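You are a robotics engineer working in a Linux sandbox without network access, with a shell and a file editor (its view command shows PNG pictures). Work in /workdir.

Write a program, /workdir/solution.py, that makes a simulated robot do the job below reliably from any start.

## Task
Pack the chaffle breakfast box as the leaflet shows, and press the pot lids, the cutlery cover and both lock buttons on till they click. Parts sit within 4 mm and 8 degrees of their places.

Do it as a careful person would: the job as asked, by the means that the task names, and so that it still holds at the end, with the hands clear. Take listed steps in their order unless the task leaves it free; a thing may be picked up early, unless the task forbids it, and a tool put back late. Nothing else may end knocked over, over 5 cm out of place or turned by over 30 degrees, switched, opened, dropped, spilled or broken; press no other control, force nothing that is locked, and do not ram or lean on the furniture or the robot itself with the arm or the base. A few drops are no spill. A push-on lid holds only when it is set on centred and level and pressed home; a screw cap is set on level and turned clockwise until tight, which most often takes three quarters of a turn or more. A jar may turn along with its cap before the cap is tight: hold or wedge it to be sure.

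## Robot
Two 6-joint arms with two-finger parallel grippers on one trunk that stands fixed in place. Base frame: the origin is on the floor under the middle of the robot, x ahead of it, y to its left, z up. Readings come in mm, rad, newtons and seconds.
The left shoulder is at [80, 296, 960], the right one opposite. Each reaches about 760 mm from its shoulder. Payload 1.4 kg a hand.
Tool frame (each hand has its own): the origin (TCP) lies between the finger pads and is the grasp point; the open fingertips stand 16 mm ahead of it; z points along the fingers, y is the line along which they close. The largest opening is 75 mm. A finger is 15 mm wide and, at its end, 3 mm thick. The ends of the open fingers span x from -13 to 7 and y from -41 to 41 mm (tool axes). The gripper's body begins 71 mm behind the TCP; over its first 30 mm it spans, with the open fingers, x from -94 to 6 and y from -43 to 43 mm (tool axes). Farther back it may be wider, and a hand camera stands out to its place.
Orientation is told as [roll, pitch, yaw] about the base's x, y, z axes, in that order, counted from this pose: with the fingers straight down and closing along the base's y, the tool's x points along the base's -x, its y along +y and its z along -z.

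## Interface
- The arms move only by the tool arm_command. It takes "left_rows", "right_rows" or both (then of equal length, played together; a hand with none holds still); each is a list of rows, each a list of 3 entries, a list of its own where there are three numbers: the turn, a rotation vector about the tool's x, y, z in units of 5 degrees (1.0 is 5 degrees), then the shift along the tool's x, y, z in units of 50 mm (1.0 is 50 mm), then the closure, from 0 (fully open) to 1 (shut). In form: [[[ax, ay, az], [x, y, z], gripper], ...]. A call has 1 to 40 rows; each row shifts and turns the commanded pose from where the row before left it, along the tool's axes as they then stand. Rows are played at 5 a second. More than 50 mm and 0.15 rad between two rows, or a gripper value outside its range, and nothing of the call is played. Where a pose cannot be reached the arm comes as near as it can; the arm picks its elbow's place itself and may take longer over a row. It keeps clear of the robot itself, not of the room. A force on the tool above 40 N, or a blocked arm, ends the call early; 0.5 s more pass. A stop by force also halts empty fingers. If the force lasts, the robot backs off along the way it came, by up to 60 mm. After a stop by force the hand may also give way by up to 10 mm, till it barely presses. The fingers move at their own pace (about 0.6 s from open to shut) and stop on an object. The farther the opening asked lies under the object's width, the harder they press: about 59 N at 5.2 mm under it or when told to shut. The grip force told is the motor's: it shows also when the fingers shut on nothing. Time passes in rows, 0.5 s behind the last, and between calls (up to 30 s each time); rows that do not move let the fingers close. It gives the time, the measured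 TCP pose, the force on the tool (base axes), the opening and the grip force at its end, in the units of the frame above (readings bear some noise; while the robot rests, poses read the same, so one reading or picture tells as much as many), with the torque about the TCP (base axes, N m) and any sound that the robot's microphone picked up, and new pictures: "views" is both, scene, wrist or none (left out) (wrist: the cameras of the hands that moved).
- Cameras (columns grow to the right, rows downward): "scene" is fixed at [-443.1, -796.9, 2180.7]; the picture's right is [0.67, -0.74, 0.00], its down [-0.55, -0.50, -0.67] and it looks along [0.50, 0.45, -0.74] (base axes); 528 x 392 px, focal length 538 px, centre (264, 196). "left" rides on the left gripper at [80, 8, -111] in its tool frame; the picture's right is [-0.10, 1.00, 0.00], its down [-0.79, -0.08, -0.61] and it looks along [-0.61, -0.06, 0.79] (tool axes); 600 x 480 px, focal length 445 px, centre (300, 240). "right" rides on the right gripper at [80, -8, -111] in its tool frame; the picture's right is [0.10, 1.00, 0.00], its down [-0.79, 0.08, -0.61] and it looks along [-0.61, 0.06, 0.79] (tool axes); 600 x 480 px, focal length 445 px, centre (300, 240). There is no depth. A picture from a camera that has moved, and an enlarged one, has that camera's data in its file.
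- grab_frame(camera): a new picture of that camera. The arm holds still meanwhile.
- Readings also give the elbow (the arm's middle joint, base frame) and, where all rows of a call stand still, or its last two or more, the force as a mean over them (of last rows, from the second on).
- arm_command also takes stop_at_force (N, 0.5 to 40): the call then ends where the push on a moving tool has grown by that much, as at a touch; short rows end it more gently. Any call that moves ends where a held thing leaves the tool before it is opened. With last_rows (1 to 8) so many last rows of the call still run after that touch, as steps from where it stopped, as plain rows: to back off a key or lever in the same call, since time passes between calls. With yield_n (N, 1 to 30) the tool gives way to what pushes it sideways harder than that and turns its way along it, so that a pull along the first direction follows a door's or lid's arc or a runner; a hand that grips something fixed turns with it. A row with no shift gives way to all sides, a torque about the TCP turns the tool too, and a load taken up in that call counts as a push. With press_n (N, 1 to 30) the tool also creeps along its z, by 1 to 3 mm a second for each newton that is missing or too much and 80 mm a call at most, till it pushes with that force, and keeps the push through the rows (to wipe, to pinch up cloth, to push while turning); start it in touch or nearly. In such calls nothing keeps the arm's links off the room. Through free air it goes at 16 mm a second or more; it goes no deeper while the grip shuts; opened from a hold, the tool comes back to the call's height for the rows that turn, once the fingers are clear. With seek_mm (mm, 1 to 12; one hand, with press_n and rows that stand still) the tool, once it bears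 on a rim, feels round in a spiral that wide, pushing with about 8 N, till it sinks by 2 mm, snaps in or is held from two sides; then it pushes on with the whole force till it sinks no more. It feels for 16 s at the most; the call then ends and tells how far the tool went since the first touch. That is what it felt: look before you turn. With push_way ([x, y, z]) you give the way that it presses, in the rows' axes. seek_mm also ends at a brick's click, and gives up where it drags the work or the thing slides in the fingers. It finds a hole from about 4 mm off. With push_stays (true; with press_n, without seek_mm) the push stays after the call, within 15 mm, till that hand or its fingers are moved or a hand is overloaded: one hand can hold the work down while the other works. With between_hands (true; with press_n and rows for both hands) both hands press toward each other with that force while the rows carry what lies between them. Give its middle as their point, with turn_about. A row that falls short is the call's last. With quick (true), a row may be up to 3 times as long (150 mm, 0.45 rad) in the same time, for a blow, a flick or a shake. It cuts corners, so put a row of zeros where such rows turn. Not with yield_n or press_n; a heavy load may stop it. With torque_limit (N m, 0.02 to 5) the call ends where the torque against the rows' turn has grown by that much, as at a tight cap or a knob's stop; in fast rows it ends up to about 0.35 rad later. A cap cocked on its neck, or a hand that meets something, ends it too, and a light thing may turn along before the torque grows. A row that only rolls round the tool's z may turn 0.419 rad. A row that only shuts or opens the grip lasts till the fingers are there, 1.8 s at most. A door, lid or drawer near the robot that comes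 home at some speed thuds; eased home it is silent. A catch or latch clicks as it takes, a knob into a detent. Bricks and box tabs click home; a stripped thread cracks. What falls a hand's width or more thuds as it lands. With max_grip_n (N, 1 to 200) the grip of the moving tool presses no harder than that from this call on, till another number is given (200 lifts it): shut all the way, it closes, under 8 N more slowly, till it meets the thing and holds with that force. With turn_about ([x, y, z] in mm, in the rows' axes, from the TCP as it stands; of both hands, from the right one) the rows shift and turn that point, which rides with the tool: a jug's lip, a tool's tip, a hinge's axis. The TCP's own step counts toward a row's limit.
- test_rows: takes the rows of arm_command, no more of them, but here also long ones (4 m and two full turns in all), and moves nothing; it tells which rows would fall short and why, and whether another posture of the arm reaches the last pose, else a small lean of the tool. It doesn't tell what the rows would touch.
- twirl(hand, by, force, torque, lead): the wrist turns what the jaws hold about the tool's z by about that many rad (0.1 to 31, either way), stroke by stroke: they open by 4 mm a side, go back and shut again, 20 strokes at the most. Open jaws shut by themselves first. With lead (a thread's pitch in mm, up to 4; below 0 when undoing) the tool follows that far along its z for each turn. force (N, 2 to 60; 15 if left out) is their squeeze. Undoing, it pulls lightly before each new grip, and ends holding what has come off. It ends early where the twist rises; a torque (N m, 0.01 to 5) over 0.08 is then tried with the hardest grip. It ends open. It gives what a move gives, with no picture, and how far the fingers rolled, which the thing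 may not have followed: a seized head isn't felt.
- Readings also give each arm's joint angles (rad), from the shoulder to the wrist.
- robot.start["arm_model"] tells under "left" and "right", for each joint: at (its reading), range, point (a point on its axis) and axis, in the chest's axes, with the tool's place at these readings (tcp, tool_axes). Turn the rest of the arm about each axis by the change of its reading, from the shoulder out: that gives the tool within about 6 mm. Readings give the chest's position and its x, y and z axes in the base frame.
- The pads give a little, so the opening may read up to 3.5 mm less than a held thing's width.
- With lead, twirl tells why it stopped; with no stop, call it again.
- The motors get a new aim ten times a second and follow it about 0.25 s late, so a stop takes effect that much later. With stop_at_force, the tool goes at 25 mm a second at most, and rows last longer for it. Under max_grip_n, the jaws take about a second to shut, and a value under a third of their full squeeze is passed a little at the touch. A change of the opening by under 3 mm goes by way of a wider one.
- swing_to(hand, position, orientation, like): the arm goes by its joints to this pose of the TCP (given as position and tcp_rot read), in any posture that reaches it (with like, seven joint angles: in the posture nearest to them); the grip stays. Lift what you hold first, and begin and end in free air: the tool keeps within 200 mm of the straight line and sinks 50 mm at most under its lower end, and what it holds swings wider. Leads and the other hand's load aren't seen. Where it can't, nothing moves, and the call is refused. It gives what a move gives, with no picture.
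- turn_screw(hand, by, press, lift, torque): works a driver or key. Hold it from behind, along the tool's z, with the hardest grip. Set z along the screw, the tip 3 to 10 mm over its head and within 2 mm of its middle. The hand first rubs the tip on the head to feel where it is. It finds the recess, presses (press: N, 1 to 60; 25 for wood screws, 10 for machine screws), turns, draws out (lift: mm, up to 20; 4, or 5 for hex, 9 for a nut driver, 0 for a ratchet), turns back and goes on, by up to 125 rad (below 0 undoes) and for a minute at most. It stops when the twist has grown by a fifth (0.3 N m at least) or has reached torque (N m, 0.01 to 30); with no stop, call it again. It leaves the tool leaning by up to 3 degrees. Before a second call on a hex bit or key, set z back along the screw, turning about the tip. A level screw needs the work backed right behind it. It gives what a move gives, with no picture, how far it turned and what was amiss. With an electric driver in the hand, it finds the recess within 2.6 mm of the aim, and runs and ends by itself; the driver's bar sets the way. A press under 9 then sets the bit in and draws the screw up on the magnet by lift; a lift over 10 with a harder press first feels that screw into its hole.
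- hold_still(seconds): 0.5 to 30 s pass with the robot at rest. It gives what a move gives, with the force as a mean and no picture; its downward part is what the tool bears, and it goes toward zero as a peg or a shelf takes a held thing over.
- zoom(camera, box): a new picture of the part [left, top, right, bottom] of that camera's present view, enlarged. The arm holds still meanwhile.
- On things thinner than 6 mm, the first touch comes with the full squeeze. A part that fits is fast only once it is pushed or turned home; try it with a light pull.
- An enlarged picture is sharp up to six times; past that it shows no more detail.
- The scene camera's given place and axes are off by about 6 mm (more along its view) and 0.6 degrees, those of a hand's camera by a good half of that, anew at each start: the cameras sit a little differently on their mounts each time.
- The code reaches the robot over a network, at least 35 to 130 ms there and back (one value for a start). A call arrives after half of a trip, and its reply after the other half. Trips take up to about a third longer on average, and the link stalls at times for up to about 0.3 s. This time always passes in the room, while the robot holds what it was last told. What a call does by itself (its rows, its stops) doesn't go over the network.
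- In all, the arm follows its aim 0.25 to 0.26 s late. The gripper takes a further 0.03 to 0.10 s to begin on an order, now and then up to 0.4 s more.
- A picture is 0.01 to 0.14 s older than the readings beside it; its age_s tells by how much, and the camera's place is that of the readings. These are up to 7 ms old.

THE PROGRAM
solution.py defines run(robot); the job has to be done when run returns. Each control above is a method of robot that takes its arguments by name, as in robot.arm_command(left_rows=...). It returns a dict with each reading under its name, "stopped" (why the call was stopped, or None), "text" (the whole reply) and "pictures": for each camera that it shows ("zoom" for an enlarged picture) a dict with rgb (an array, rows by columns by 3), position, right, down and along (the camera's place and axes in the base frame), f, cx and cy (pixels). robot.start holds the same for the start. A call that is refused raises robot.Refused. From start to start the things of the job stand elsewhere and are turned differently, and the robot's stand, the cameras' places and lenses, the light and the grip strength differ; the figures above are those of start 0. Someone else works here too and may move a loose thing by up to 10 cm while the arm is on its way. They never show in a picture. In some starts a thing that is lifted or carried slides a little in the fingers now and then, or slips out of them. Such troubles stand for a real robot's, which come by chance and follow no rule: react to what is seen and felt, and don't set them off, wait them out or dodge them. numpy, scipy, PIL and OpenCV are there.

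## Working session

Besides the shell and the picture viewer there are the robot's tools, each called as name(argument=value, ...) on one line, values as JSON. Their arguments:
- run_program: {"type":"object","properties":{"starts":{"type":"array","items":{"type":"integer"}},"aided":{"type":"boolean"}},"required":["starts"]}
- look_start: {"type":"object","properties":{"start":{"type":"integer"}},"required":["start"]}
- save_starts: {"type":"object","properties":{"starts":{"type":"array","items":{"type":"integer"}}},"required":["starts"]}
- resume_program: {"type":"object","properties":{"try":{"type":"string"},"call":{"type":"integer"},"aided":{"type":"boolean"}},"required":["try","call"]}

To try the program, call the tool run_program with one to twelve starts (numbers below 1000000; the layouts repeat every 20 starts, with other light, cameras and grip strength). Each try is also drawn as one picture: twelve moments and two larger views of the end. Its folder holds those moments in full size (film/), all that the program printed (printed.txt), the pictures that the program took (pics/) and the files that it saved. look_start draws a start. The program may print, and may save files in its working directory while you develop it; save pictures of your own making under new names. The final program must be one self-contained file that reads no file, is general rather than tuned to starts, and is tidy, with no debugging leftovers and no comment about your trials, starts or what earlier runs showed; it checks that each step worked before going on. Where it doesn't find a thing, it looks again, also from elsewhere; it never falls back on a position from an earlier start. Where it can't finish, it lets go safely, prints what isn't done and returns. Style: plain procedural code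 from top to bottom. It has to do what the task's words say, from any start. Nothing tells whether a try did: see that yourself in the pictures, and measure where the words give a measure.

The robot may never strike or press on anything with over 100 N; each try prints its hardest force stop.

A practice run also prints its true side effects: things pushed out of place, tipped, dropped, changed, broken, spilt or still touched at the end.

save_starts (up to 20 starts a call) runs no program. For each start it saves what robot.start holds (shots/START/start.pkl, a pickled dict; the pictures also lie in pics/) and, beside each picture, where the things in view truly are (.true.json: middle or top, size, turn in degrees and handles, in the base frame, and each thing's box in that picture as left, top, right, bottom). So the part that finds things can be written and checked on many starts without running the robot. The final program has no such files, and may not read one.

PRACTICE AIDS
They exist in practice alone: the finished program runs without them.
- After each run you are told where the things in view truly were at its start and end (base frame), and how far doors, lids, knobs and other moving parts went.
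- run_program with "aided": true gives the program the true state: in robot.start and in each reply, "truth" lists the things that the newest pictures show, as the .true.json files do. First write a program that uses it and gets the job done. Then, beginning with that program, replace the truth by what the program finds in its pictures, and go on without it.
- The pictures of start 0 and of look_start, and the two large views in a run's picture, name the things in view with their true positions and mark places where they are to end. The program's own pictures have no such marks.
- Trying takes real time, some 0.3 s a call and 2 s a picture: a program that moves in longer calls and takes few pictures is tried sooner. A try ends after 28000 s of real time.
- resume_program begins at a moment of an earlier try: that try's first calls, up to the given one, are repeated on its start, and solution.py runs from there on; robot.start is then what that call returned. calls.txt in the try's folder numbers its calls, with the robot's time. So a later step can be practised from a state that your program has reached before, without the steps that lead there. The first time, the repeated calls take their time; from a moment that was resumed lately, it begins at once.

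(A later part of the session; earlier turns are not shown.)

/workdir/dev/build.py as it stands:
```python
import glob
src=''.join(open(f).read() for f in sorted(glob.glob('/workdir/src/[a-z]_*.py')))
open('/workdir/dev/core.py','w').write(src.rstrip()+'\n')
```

```bash
cd /workdir; cat src/b_models.py; grep -n "left the tool\|thud" runs/03[035]_start*/log.txt | cut -c1-170
```

```text
# ---------------------------------------------------------------- what the parts look like

# Hue (degrees) and strength are measured from the table's own colour; brightness is on a log scale.
COLOURS = {      # hue from, to; strength from, to; brightness from
    'table': (-360, 720, -1, 0.085, 3.9), 'white': (25, 85, 0.115, 0.38, 4.3), 'green': (92, 130, 0.4, 9, 0),
    'teal': (155, 185, 0.3, 9, 0), 'blue': (192, 230, 0.22, 9, 0), 'pale blue': (175, 240, 0.085, 0.33, 4.3),
    'yellow': (67, 90, 0.7, 9, 0), 'orange': (34, 63, 0.7, 9, 0), 'golden': (46, 69, 0.66, 1.3, 0),
    'brown': (21, 42, 0.42, 0.98, 0), 'red': (-8, 20, 0.55, 9, 0), 'wood': (40, 78, 0.3, 0.8, 0),
    'warm': (5, 75, 0.25, 9, 0), 'greenish': (85, 150, 0.12, 9, 0), 'pale': (-360, 720, 0.07, 0.36, 3.8)}


def kind(colour, pieces, lines=(), spin=None, flip=True, lying=(), **more):
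    """A part of convex pieces that stands on its origin; lines are further edges to be seen on it.

    It looks alike when turned about its spin axis, and with flip when turned end for end.
    It can also lie rolled over by the angles in lying.
    """
    hull = np.vstack(pieces)
    size, middle = np.ptp(hull, axis=0), (hull.min(0) + hull.max(0)) / 2
    alike = about(2, np.array([0, np.pi] if flip and spin != 2 else [0.]))
    if spin is not None:
        alike = (alike[:, None] @ shift(*middle) @ about(spin, np.arange(0, 360, 5) * DEG) @ shift(*-middle)).reshape(-1, 4, 4)
    rests = about(0, np.array([0., *lying]) * DEG) @ shift(*-middle)
    rests[:, 2, 3] -= apply(rests, hull)[..., 2].min(1)
    few = hull[np.unique((hull @ (directions(-3, -1, 0, 1, 3) / size).T).argmax(0))]
    cloud = np.vstack([few] + [(few + np.roll(few, k, 0)) / 2 for k in (1, 3)])
    return {'colour': colour, 'sign': (colour, 0.5), 'solids': [solid(corners, -0.3) for corners in pieces], 'hull': few, 'cloud': cloud,
            'outlines': [(corners, colour) for corners in pieces] + [(corners, None) for corners in lines],
            'size': size, 'middle': middle, 'spin': spin, 'flip': flip and spin != 2, 'alike': alike, 'rests': rests, **more}


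def tub(a, b, r, heights):
    return np.vstack([disc(r, heights, n=12) + [x, y, 0] for x in (a - r, r - a) for y in (b - r, r - b)])


def slot(x, y, length, gap, thick, top, foot=3.):
    """Two ribs with chamfered tops, running along x."""
    section = [(0, foot), (thick, foot), (thick, top), (thick - 0.4, top), (0, top - 3.7)]
    return [np.array([(x + e * length / 2, y + s * (gap / 2 + v), z) for e in (1, -1) for v, z in section]) for s in (1, -1)]


def turned(profile, n=32):
    """A round body from pairs of radius and height."""
    return np.vstack([disc(r, (z,), n=n) for r, z in profile])


FLOOR, RIM = 3., 61.2
CHAFFLE_ROWS, SAUSAGE_ROWS, DIVIDER_ROWS = (26, -2, -30, -58), (-27.7, -62), (48, -5)
RINGS, RING_ROW, PINS = (29.7, 81.7), 38.3, (-123.3, 123.3)


def box_kind():
    a, b, wall = 111., 82.8, 2.5
    ribs = [rib for y in CHAFFLE_ROWS for rib in slot(-55.2, y, 50.2, 15.5, 2.4, 18)]
    ribs += [rib for y in SAUSAGE_ROWS for rib in slot(55.2, y, 40, 22.5, 2.4, 11.9)]
    for s, y in zip((-1, 1), DIVIDER_ROWS):
        ribs += slot(s * 17, y, 18, 4.3, 2.6, 17.4) + slot(s * (a - wall - 3.1), y, 6.2, 4.3, 2.6, 54.8)
        ribs += [rib[:, [1, 0, 2]] for rib in slot(s * (b - wall - 3.1), 0, 6.2, 4.3, 2.6, 54.8)]
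    tabs = [rounded(block(s * (a - 1), s * 133, -12.4, 12.4, 54.4, 59.8), 1.2) for s in (1, -1)]
    pins = [turned([(3, RIM), (3, 73.7), (1.4, 76.6)], 12) + [x, 0, 0] for x in PINS]
    rings = [disc(23.3, (FLOOR, 10.1), x, RING_ROW) for x in RINGS]
    walls = [block(-a + 2, a - 2, s * (b - wall), s * (b - 0.2), 0.5, RIM - 0.3) for s in (1, -1)]
    walls += [block(s * (a - wall), s * (a - 0.2), -b + 2, b - 2, 0.5, RIM - 0.3) for s in (1, -1)]
    profile = ((1.9, 0), (0.6, 0.6), (0, 1.9), (0, RIM - 1.3), (0.4, RIM - 0.4), (1.3, RIM))
    outlines = [(np.vstack([tub(a - k, b - k, 5.5 - k, (z,)) for k, z in profile]), 'white'), (tub(a - 2.15, b - 2.15, 4, (RIM - 0.4,)), None)]
    outlines += list(zip(rings + tabs, ('orange', 'pale blue', 'white', 'white'))) + [(c, None) for c in pins + ribs]
    return kind('white', walls + ribs + tabs + pins + [block(-a + 2, a - 2, -b + 2, b - 2, 0.5, FLOOR - 0.5)],
                outlines=outlines, hull=block(-a, a, -b, b, 0, RIM))


def divider(length):
    return np.vstack([block(-length / 2, length / 2, -1.5, 1.5, 3, 54), block(3 - length / 2, length / 2 - 3, -1.5, 1.5, 0, 0)])


def chaffle_kind():
    a = np.linspace(0, np.pi, 17)
    body = np.vstack([np.c_[r * np.cos(a), np.full(17, y), r * np.sin(a)] for r, y in ((44.1, -6.4), (46.4, -2.8), (46.4, 2.8), (44.1, 6.4))])
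    return kind('golden', [body], lying=[90], outlines=[(body, 'warm')])


def sausage_kind():
    profile = [(r, s * x) for s in (1, -1) for r, x in ((9.9, 37.5), (7.5, 44), (2.9, 46.3))]
    return kind('brown', [turned(profile, 16)[:, ::-1] + [0, 0, 9.7]], spin=0)


def lid_kind():
    tabs = [block(s * 110.3, s * 134, -13.6, 13.6, 0, 4.9) for s in (1, -1)]
    plate, tray = block(-110.8, 110.8, -82.7, 82.7, 0, 4.2), block(-77.7, 77.7, -24.8, 24.8, 4.2, 16.7)
    walls = [block(-77.7, 77.7, y - 1.3, y + 1.3, 4.2, 16.7) for y in (-23.5, 0, 23.5)]
    walls += [block(s * 75.1, s * 77.7, -24.8, 24.8, 4.2, 16.7) for s in (1, -1)]
    lines = [tray, tray[1::2]] + [disc(4.1, (4.9,), x) for x in PINS] + [panel(-75.1, 75.1, s * 1.3, s * 22.2, 16.7) for s in (1, -1)]
    return kind('teal', [plate] + tabs + walls, outlines=[(c, 'teal') for c in [plate] + tabs] + [(c, None) for c in lines], hull=plate)


def cutlery_kind(colour, head):
    pieces = [rounded(block(-69.5, 19.5, -3.9, 3.9, 1.5, 7.5), 1.5), block(20, 37, -3.2, 3.2, 0.3, 4), head]
    return kind(colour, pieces, flip=False, hull=block(-71, 71, -5.4, 5.4, 0, 8))


def rack_kind():
    ribs = [rib for y in (-48, -16, 16, 48) for rib in slot(0, y, 60, 16, 2.5, 22, 6)]
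    base = block(-50.5, 50.5, -63, 63, 0, 6)
    return kind('white', [base] + ribs, outlines=[(base, 'white')] + [(rib, None) for rib in ribs], sign=('white', 0.25))


BEARERS = ('rack', 'board', 'stand', 'lid', 'cover')
BOARD = block(-57, 57, -44, 44, 0, 9)
STAND = [block(-60, 60, -48, 48, 0, 8)] + [rib for y in (-32, 0, 32) for rib in slot(0, y, 83, 4, 4, 24, 8)]
IN_STAND = [('long divider', shift(0, 32, 8)), ('short divider', shift(0, 0, 8)), ('short divider', shift(0, -32, 8))]
KINDS = {
    'box': box_kind(), 'rack': rack_kind(), 'stand': kind('wood', STAND, outlines=[(STAND[0], 'wood')]),
    'board': kind('wood+brown', [BOARD], outlines=[(BOARD, 'wood')]),
    'long divider': kind('green', [divider(157)], lying=[90], outlines=[(divider(157), 'greenish')]),
    'short divider': kind('green', [divider(103)], lying=[90], outlines=[(divider(103), 'greenish')]),
    'dividers': kind('green', [divider(length) + [0, y, 8] for length, y in ((157, 32), (103, 0), (103, -32))], flip=False),
    'sausage': sausage_kind(), 'chaffle': chaffle_kind(), 'lid': lid_kind(),
    'ice pack': kind('blue', [rounded(block(-41.7, 41.7, -7.6, 7.6, 4.3, 48.7), 4.3)], lying=[90]),
    'syrup pot': kind('warm', [disc(19.1, (0, 37.6))], [disc(17.7, (37.6,))], spin=2, full=True),
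    'cheese pot': kind('pale', [disc(19.1, (0, 37.6))], [disc(17.7, (37.6,))], spin=2, full=True, sign=('white', 0.85)),
    'pot lid': kind('green', [turned([(22.6, 0), (22.6, 9), (22, 10.7)])], spin=2),
    'button': kind('red', [turned([(10, 0), (10, 12.4), (9.55, 14.3)], 24)], spin=2),
    'fork': cutlery_kind('yellow', block(35.3, 71, -9, 9, 0.5, 3.5)),
    'spoon': cutlery_kind('orange', disc(1, (1.5, 4.5)) * [18, 9, 1] + [53, 0, 0]),
    'cover': kind('white', [block(-81.8, 81.8, -28.6, 28.6, 0, 11.6)])}
KINDS['dividers']['rests'] = np.eye(4)[None]

runs/030_start79/log.txt:169: 800.2 c505 p114  TEXT stopped in row 11 (left hand): the held thing left the tool; the commanded pose is now the measured one
runs/030_start79/log.txt:170: 803.9 c506 p114 recover !!! the left arm stopped: stopped in row 11 (left hand): the held thing left the tool; the commanded pose is now the
runs/033_start47/log.txt:127: 495.1 c293 p67 TEXT heard: thud
runs/035_start58/log.txt:320:1152.0 c786 p170 TEXT stopped in row 4 (right hand): the held thing left the tool; the commanded pose is now the measured one
runs/035_start58/log.txt:322:1155.1 c787 p170 recover !!! the right arm stopped: stopped in row 4 (right hand): the held thing left the tool; the commanded pose is now th
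runs/035_start64/log.txt:115: 500.1 c330 p78   TEXT stopped in row 20 (left hand): the held thing left the tool; the commanded pose is now the measured one
```

```bash
cd /workdir; ls; ls runs | tail -20; df -h /workdir | tail -1
```

```text
ck
dev
pics
runs
shots
solution.py
src
start0
states
034_start64
034_start67
034_start85
034_start99
035_start112
035_start54
035_start58
035_start62
035_start64
035_start67
035_start85
035_start99
036_start101
036_start106
036_start108
036_start109
036_start110
036_start113
036_start115
036_start116
/dev/vda        252G  3.7G   78G   5% /
```

```bash
cd /workdir; python3 dev/build.py; python3 dev/lint.py; diff dev/core.py solution.py; wc -l dev/core.py src/*
```

```text
unused top ['run']
dups ['KINDS']
long lines 0 150
Counter({'box': 20, 'heard': 8, 'fixtures': 6, 'table': 6, 'robot': 4, 'time': 2})
1706,1710c1706,1707
< def parking(part, maps, hands, reserved=(), tilt=(0, 0, 0)):
<     """The task of standing a part on a free spot within reach of one of the hands.
< 
<     A way of doing it: turn, place, height to let go from, and the share of a tilt (a rotation vector) that is used, either way.
<     """
---
> def parking(part, maps, hands, reserved=()):
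>     """The task of standing a part on a free spot within reach of one of the hands. A way of doing it: turn, place, height to let go from."""
1723,1724c1720
<         turns = about(2, 2 * np.pi * ways[:, 0]) @ screw(np.outer(2 * ways[:, 3] - 1, [0, 0, 0, *tilt]))
<         return shift(x, y, TABLE - apply(turns, shape['hull'])[..., 2].min(1)) @ turns
---
>         return shift(x, y, TABLE) @ about(2, 2 * np.pi * ways[:, 0])
1731,1733c1727,1729
<         worth = worth - 1.5 * drop_for(ways) - 15 * norm(np.array(tilt)) * abs(2 * ways[:, 3] - 1)
<         return rate(hand, shift(z=drop_for(ways)) @ poses @ grips['grip'][:, None], grips['width'][:, None] + 10, worth, maps, HOVER)
<     return dict(key='leave', judge=judge, drop=drop_for, poses=poses_for, size=4, lift=HOVER, count=280)
---
>         tools = shift(z=drop_for(ways)) @ poses @ grips['grip'][:, None]
>         return rate(hand, tools, grips['width'][:, None] + 10, worth - 1.5 * drop_for(ways), maps, HOVER)
>     return dict(key='leave', judge=judge, drop=drop_for, poses=poses_for, size=3, lift=HOVER, count=280)
2781,2788c2777,2782
<     """Stands a held part on the table, within reach of one of the hands. If its grip allows no better, it is left aslant and looked for."""
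<     for most in (0, 0.7, 1.6):
<         task = parking(part, relief(), hands, tilt=most * part['grasp'][1, :3])
<         way = way_down(part, task)
<         if len(way['mark']):
<             set_down(part, task, way['leave'])
<             return look_for(part) if most else None
<     raise Setback(f'there is no way to set the {part["kind"]} down')
---
>     """Stands a held part on the table, within reach of one of the hands."""
>     task = parking(part, relief(), hands)
>     way = way_down(part, task)
>     if not len(way['mark']):
>         raise Setback(f'there is no way to set the {part["kind"]} down')
>     set_down(part, task, way['leave'])
  3118 dev/core.py
   157 src/a_geometry.py
   127 src/b_models.py
   260 src/c_arm.py
   228 src/d_space.py
   351 src/e_vision.py
   141 src/f_looking.py
   242 src/g_finding.py
   343 src/h_grips.py
   319 src/i_observing.py
   536 src/j_handling.py
   414 src/k_job.py
  6236 total
```

```bash
cd /workdir; cat src/k_job.py
```

```text
# ---------------------------------------------------------------- the job

# The leaflet's steps in their order: the part, what it goes on, and its seat there.
STEPS = ([('long divider', 'box', shift(z=FLOOR) @ about(2, np.pi / 2))]
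         + [('short divider', 'box', shift(x, y, FLOOR)) for x, y in zip((-55, 55), DIVIDER_ROWS)]
         + [('sausage', 'box', shift(55.2, y, FLOOR + 0.2)) for y in SAUSAGE_ROWS[::-1]]
         + [('ice pack', 'box', shift(-55.2, 66.2, FLOOR))]
         + [('chaffle', 'box', shift(-55.2, y, FLOOR)) for y in CHAFFLE_ROWS]
         + [(pot, 'box', shift(x, RING_ROW, FLOOR)) for pot, x in zip(('syrup pot', 'cheese pot'), RINGS)]
         + [('pot lid', pot, shift(z=29)) for pot in ('syrup pot', 'cheese pot')]
         + [('lid', 'box', shift(z=RIM))]
         + [('button', 'box', shift(x, 0, RIM + 4.9)) for x in PINS]
         + [('fork', 'lid', shift(0, 11.8, 4.2)), ('spoon', 'lid', shift(0, -11.8, 4.2)), ('cover', 'lid', shift(z=7.3))])
FLAT = ('lid', 'ice pack', 'rack', 'cover', 'board', 'cheese pot', 'syrup pot', 'fork', 'pot lid', 'button')
FIXED = ('rack', 'board', 'stand')


def lacking(name):
    return max(sum(step[0] == name for step in STEPS), 1) - sum(part['kind'] == name for part in PARTS)


def take_stock():
    """Looks over the table and finds all that is on it."""
    y, PARTS[1:] = WORLD['box']['pose'][1, 3], []
    views = survey((260, y - 520), (830, y + 600))
    map_table(views)
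    low, high = table_corners()
    for pose in find('dividers', views, low - 40, high + 40, 1, True):
        stand = dict(kind='stand', pose=pose, place=pose, hand=None)
        PARTS.extend([stand] + [dict(kind=name, pose=pose @ seat, hand=None, on=stand) for name, seat in IN_STAND])
    for names, flat in ((FLAT, True), (('ice pack', 'chaffle', 'sausage'), False), (('spoon',), True)):
        for name in filter(lacking, names):
            PARTS.extend(dict(kind=name, pose=pose, hand=None) for pose in find(name, views, low - 40, high + 40, lacking(name), flat))
        if names is FLAT:
            recalibrate(views, [part for part in PARTS if not part.get('on')])
    for part in PARTS:
        i, j = cells(apply(part['pose'], KINDS[part['kind']]['cloud']))
        if WORLD['fixtures'][i, j].max() > TABLE + 20:
            WORLD['fixtures'][:i.max() + 40, j.min() - 10:j.max() + 10] = TABLE
    for name, _, _ in STEPS:
        if lacking(name):
            PARTS.append(dict(kind=name, pose=None, hand=None))
            with contextlib.suppress(Setback):
                look_for(PARTS[-1])


def held():
    return [arm['part'] for arm in ARMS.values() if arm['part']]


def choose_pick(part, task):
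    """The hand and the grip for picking a part up, if any: one that can set it down too, or else pass it on."""
    name, maps, options = part['kind'], relief(), []
    taken = {hand: leavings(hand, name, task) for hand in SIDE}
    for hand in hands_for(part['pose']):
        grips = picks(hand, part, maps)
        if len(grips['mark']):
            options.append((top_mark(grips) - 20, hand, grips))
            if len(taken[hand]['mark']) and grips['sound'][0]:
                both = improved(hand, name, varied(grips, 250), [taking(part, maps), task])
                options.append((top_mark(both), hand, both))
    for mark, hand, grips in list(options):
        hope = mark + 20 + top_mark(taken[OTHER[hand]]) - 8
        if 'leave' not in grips and grips['sound'][:1].any() and hope > max(option[0] for option in options) and KINDS[name]['size'][0] > 60:
            plan = plan_handover(hand, name, grips, taken[OTHER[hand]], maps)
            if plan:
                options.append((plan['mark'] - 9.5, hand, plan['given']))
    if not options:
        return None, None
    _, hand, grips = max(options, key=lambda option: (option[2]['sound'][:1].any(), option[0]))
    return hand, some_of(grips, [0])


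def park(part, hands):
    """Stands a held part on the table, within reach of one of the hands. If its grip allows no better, it is left aslant and looked for."""
    for most in (0, 0.7, 1.6):
        task = parking(part, relief(), hands, tilt=most * part['grasp'][1, :3])
        way = way_down(part, task)
        if len(way['mark']):
            set_down(part, task, way['leave'])
            return look_for(part) if most else None
    raise Setback(f'there is no way to set the {part["kind"]} down')


def change_grip(part, task, direct):
    """Passes a held part on, or stands it on the table, if that makes for a better grip; tells whether it did."""
    hand, name, maps = part['hand'], part['kind'], relief()
    taken, large = leavings(OTHER[hand], name, task), KINDS[name]['size'][0] > 60
    if large and top_mark(taken) - 7.5 > top_mark(direct):
        plan = plan_handover(hand, name, in_hand(part), taken, maps)
        if plan and plan['taken']['mark'][0] - 7.5 > top_mark(direct):
            hand_over(part, plan)
            return True
    if len(direct['mark']):
        return False
    if 'divider' in name or part['which'] and name != 'lid':
        grips = best_of(square_grips(name, 1500))
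        plan = plan_handover(hand, name, in_hand(part), some_of(grips, grips['which'] == 0), maps)
        if plan:
            hand_over(part, plan)
            return True
    park(part, [hand if top_mark(leavings(hand, name, task)) > top_mark(taken) else OTHER[hand]])
    return True


def recover(trouble):
    """Gets the hands clear after a setback and finds what has been lost."""
    print(f'trying again at {WORLD["time"]:.0f} s, because {trouble}')
    for hand, arm in ARMS.items():
        update_held()
        part, arm['sag'] = arm['part'], 0.3 * arm['sag']
        if part and not feels(hand, part['width']):
            part['lost'] = True
            let_go(hand, 15)
        elif part and part.pop('astray', False):
            park(part, [hand])
            part['lost'] = True
        if headroom(hand, true_joints(hand)[None], relief())[0] < 0:
            rise(hand, 20)
    for hand, arm in sorted(ARMS.items(), key=lambda item: bool(item[1]['part'])):
        if any(part.get('lost') for part in PARTS) if arm['part'] else arm_gap(hand, true_joints(hand)) < 60:
            stand_aside(hand)
    for part in PARTS:
        if part.get('lost') and part['pose'] is not None:
            look_for(part)
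        part['lost'] = False


def persist(action, *arguments, tries=10):
    """Does an action, and tries it anew after each setback."""
    trouble = None
    for _ in range(tries):
        try:
            if trouble:
                recover(trouble)
            return action(*arguments)
        except TROUBLES as setback:
            trouble = setback
    raise trouble


def take_up(part, task_for):
    """Picks a part up with a task in mind; a far one is first drawn near enough for a good grip."""
    while True:
        hand, grips = choose_pick(part, task_for(relief([part])))
        stand, sound = lowest(part), bool(hand) and grips['sound'][0]
        far = min(norm((centre_of(part) - shoulder(h))[:2]) for h in SIDE) > 510
        if sound or part.get('fetches', 0) >= (4 if stand['kind'] == 'stand' else 9):
            break
        if stand['kind'] == 'stand':
            fetch(part)
        elif far and stand is part and (not hand or top_mark(grips) < 1):
            draw_near(part)
        else:
            break
        part['fetches'] = part.get('fetches', 0) + 1
    if not hand:
        part['lost'] = True
        raise Setback(f'no hand can get hold of the {part["kind"]}')
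    if sound and stand['kind'] == 'stand' and len(riders(stand)) == 1 and overturn(stand, 27):
        turn_back(hand, part)
    else:
        grab(hand, part, grips)
        lift_out(hand, part, sound)


def deliver(part, task_for, base=None):
    """Takes a part to where a task wants it, changing the grip on the way if need be; returns the hand that left it."""
    for _ in range(4):
        if not part['hand']:
            take_up(part, task_for)
        hand, task = part['hand'], task_for(relief())
        way = way_down(part, task)
        if top_mark(way) > 2.5 or not change_grip(part, task, way):
            set_down(part, task, way['leave'], base)
            return hand
    raise Setback(f'no grip serves for the {part["kind"]}')


def box_goal():
    """Where the box is within easy reach with few things in the way, and those things."""
    box, others = WORLD['box']['pose'], [part for part in standing() if lowest(part) is not WORLD['box']]
    dx, dy = (v.ravel() for v in np.meshgrid(np.arange(0., -200, -5), np.arange(-100., 101, 10)))
    corners = apply(shift(dx, dy) @ box, panel(-55, 55, -65, 65, 0))[..., :2]
    far = np.min([norm(corners - shoulder(hand)[:2]) for hand in SIDE], 0).max(1)
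    costs = (np.maximum(far - 500, 0) / 18) ** 2 + np.hypot(dx, dy) / 300 + (3 if riders(WORLD['box']) else 0.3) * (np.hypot(dx, dy) > 0)
    costs += np.maximum(400 - box[0, 3] - dx, 0) / 50 * (dx < 0)
    costs[box[0, 3] + dx - 105 < table_corners()[0][0]] = np.inf
    waiting = [part for part in others if not part.get('done')]
    for name, on, seat in STEPS:
        for part in [part for part in waiting if part['kind'] == name and on == 'box'][:1]:
            waiting = [other for other in waiting if other is not part]
            reaches = {hand: norm((centre_of(part) - shoulder(hand))[:2]) for hand in SIDE}
            hands = [hand for hand in SIDE if reaches[hand] <= max(580, min(reaches.values()))]
            far = np.min([norm(((shift(dx, dy) @ box @ seat)[:, :3, 3] - shoulder(hand))[:, :2]) for hand in hands], 0)
            costs += np.clip((far - 550) / 60, 0, 1) * (2 if 'divider' in name else 0.8)
    shares, in_way = np.linspace(0.2, 1, 5)[:, None], []
    for part in others:
        points = apply(part['pose'], KINDS[part['kind']]['cloud'])
        local = abs(apply(inverse(shift(dx * shares, dy * shares) @ box), points)[..., :2]) - [111 + 24 * (points[:, 2].max() > TABLE + 48), 83]
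        gaps = local.max(-1).min(-1)
        in_way.append((gaps.min(0) < min(6, gaps[:, dx ** 2 + dy ** 2 == 0].min() - 1)) | (gaps[-1] < (6 if part['kind'] in FIXED else 15)))
        costs += in_way[-1] * (100 if part['kind'] in FIXED or 'divider' in part['kind'] else 1 + KINDS[part['kind']]['size'][0] / 150)
    k = costs.argmin()
    return shift(dx[k], dy[k]) @ box, [part for part, hit in zip(others, in_way) if hit[k] and part['kind'] not in FIXED]


def drag_box(goal):
    """Draws the box over the table by its wall."""
    box, maps, options = WORLD['box'], relief(), []
    move = shift(*(goal - box['pose'])[:2, 3], 0)
    for hand in [hand for hand in SIDE if not ARMS[hand]['part']]:
        grips = picks(hand, box, maps)
        ease = comfort(hand, move @ box['pose'] @ grips['tool'])
        options.append((hand, best_of({**grips, 'mark': np.where(ease > 0.2, grips['mark'] + ease, -np.inf)}, 1)))
    hand, grips = max(options, key=lambda option: top_mark(option[1]))
    if not len(grips['mark']):
        raise Setback('no hand can get hold of the box')
    grab(hand, box, grips)
    drag(hand, move @ tool_pose(hand), box, move @ box['pose'])
    last_look(hand, box, tool_pose(hand) @ shift(z=HOVER), relief())


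def bring_box_near(wanted):
    """Draws the box to where the arms reach into all of it, having put aside what is in the way. A wanted part may stay in its hand."""
    box = WORLD['box']
    goal, in_way = box_goal()
    if riders(box):
        box['place'] = box['pose']
    if norm((goal - box['pose'])[:2, 3]) > 8:
        lane = [solid(np.vstack([apply(pose, block(-135, 135, -95, 95, 0, RIM)) for pose in (box['pose'], goal)]))]
        for part in [part for part in held() if in_way or part['kind'] != wanted] + in_way:
            deliver(part, lambda maps: parking(part, maps, list(SIDE), lane))
        for part in held():
            stand_aside(part['hand'])
        drag_box(goal)
    box['place'] = box['pose']


def seat_error(part, pose):
    """How far (mm) and by what angle (degrees) a part is off its seat; of cutlery, the roll is not judged."""
    shape = KINDS[part['kind']]
    turns = unscrew(inverse(pose) @ part['pose'] @ shape['alike'])[:, 3:] * [part['kind'] not in RELEASE, 1, 1]
    return centre_of(part) - apply(pose, [shape['middle']])[0], norm(turns).min() / DEG


def in_seat(part, pose):
    """Whether a part sits well enough. The ice pack has play between its walls, which is taken out later."""
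    miss, angle = seat_error(part, pose)
    return norm(miss[:2]) < (10 if part['kind'] == 'ice pack' else 3.6) and miss[2] < 3 and angle < 7


def check_seat(hand, part, seat):
    """Looks from both hands whether a part that has just been let go sits as it should, or has caught on something."""
    views, prior, pose = look_at_both(hand, part, [true_joints(hand)]), resting(part, 3, 4, 0.6), part['pose']
    seated, lean = fit_widely(part, views, prior, pose)[2], min(14 / KINDS[part['kind']]['size'][0], 0.17)
    if seated < 0.75:
        loose = resting(part, 3, 4, 10)
        fits = [fit_part(part, views, loose, start=pose @ shift(z=z) @ about(1, k * lean)) for z, k in ((0, 0), (7, 0), (7, 1), (7, -1))]
        pose, _, support, count, _ = max(fits, key=lambda fit: fit[2] * min(fit[3], 40))
        if support > max(seated + 0.1, 0.5) and count > 25:
            follow(part, pose)
            prior = loose
    if observe(views, bearers(part['on']) + [(part, prior)])[1][-1] < 0.35:
        part.update(lost=True, on=None)
        raise Setback(f'the {part["kind"]} is not in its seat')
    if not in_seat(part, part['on']['pose'] @ seat):
        raise Setback(f'the {part["kind"]} sits askew')


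def centre_lengthwise(part, seat):
    """Shoves the ice pack to the middle of its compartment; the hand goes farther each time until the pack follows."""
    box, slack, before = WORLD['box'], 4, np.zeros(3)
    for _ in range(6):
        way = -(seat_error(part, box['pose'] @ seat)[0] @ box['pose'][:3, 0]) * box['pose'][:3, 0]
        if norm(way) < 2.5:
            break
        slack, before = slack + 4 * np.sign(way @ before), way
        check_seat(shove(part, way, slack), part, seat)


def pack(part, base, seat):
    """Puts a part into its seat, unless it has just been found there, and presses it home if it is to click."""
    name = part['kind']
    if part.pop('found', False) and not part['hand'] and in_seat(part, base['pose'] @ seat):
        part.update(on=base, seat=seat)
    elif name == 'ice pack' and part.get('on') is base and norm(seat_error(part, base['pose'] @ seat)[0]) < 14 and part.get('easings', 0) < 3:
        part['easings'] = part.get('easings', 0) + 1
        check_seat(ease_off_guide(part, seat), part, seat)
    else:
        hand = deliver(part, lambda maps: seating(part, base['pose'] @ seat, maps), base)
        if name not in PRESSED or not part['clicked']:
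            check_seat(hand, part, seat)
    if name == 'ice pack':
        centre_lengthwise(part, seat)
    if name in PRESSED and not part.get('clicked'):
        part.update(clicked=press_home(part), presses=part.get('presses', 0) + 1)
        if not part['clicked'] and (part['presses'] < 2 or seat_error(part, base['pose'] @ seat)[0][2] > 1):
            raise Setback(f'the {name} has not clicked')
    part['done'] = True
    for arm in ARMS.values():
        arm['shunned'].clear()


def press_anew():
    """If a part has been heard to come off, presses on those that have clicked and can still be got at, till it clicks again."""
    clicked = [part for part in PARTS if part.get('clicked')]
    shut = any(part['kind'] == 'lid' and part.get('done') for part in PARTS)
    for part in clicked:
        if WORLD['heard'] < len(clicked) and not (shut and part['kind'] == 'pot lid'):
            press_home(part)


def still_seated(part, views):
    """Fits a packed part anew; false only where the pictures clearly show that it is gone or off its seat."""
    seat = part['on']['pose'] @ part['seat']
    pose, _, support, count, _ = fit_widely(part, views, resting(part, 3, 4, 2), seat)
    part['found'] = support > 0.6 and count > 40
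    if not part['found']:
        return support > 0.2 or count < 60
    follow(part, pose)
    miss, angle = seat_error(part, seat)
    return norm(miss) < 4.2 and angle < 8


def misplaced():
    """Looks into the box before it is shut, twice if in doubt; returns the steps that have to be done again."""
    box = WORLD['box']
    suspects = [part for part in riders(box) if part.get('done') and not riders(part)]
    for _ in range(2):
        views = look_closer('box', box['pose'], [], 2.5)
        pose, _, support, _, _ = fit_widely(box, views, resting(box, 2, 1, 0.2), box['pose'])
        follow(box, pose if support > 0.55 else box['pose'])
        suspects = [part for part in suspects if support > 0.55 and not still_seated(part, views)]
        if not suspects:
            break
    for part in suspects:
        part['done'] = False
    return [(part['kind'], 'box', part['seat']) for part in suspects]


def do_step(name, on, seat):
    """One step of the leaflet, with the part of its kind that is best to be had."""
    box, base = WORLD['box'], next(part for part in PARTS if part['kind'] == on)
    if 'place' not in box or norm((box['pose'] - box['place'])[:2, 3]) > 25:
        bring_box_near(name)
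    for stray in [part for part in held() if part['kind'] != name]:
        park(stray, list(SIDE))

    def distance(part):
        return min(norm(centre_of(part) - shoulder(hand)) for hand in SIDE) * (-1 if 'divider' in name else 1)
    waiting = [part for part in PARTS if part['kind'] == name and not part.get('done')]
    if all(part['pose'] is None for part in waiting):
        look_for(waiting[0])
    waiting = [part for part in waiting if part['pose'] is not None]
    part = min(waiting, key=lambda part: (not part['hand'], part.get('on') is not base, distance(part)))
    if name == 'lid' and not part['hand'] and part['pose'][1, 0] > 0:
        part['pose'] = part['pose'] @ about(2, np.pi)
    pack(part, base, seat)


def make_ready():
    """Finds the box, calibrates both arms on it and takes stock of the table."""
    persist(find_box)
    for hand in ('right', 'left'):
        persist(calibrate_arm, hand)
        persist(travel, hand, home(hand))
    persist(take_stock, tries=3)


def make_safe():
    """Sets down what the hands hold, if need be right where they are, and takes them clear of the table."""
    for hand, arm in ARMS.items():
        with contextlib.suppress(*TROUBLES):
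            if arm['part']:
                persist(park, arm['part'], [hand], tries=2)
        with contextlib.suppress(*TROUBLES):
            if arm['part']:
                height = apply(tool_pose(hand), carried(hand))[:, 2].min() - TABLE
                lower(hand, shift(z=-height) @ tool_pose(hand), np.arange(height, -4, -8))
        with contextlib.suppress(*TROUBLES):
            grip(hand, max(arm['opening'], arm['part']['width'] + 12 if arm['part'] else 0))
            arm['part'] = None
            if headroom(hand, true_joints(hand)[None], relief())[0] < 0:
                rise(hand, 20)
            travel(hand, home(hand))


def report():
    """Prints how far each packed part was off its place when last seen, and what is not done."""
    packed, notes = [part for part in PARTS if part.get('done')], []
    for part in packed:
        miss, angle = seat_error(part, part['on']['pose'] @ part['seat'])
        notes.append(f'{part["kind"]} clicked' if part.get('clicked') else f'{part["kind"]} {norm(miss):.1f} mm/{angle:.0f} deg')
    print('packed:', ', '.join(notes))
    left = Counter(step[0] for step in STEPS) - Counter(part['kind'] for part in packed)
    print('not done: ' + ', '.join(left.elements()) if left else 'the job is done')


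def run(robot):
    try:
        begin(robot)
        make_ready()
        for step in STEPS:
            for earlier in persist(misplaced) if step[0] == 'lid' else ():
                persist(do_step, *earlier)
            persist(do_step, *step)
            persist(press_anew)
    except Exception as trouble:
        print('stopped, because', trouble)
    make_safe()
    report()
```

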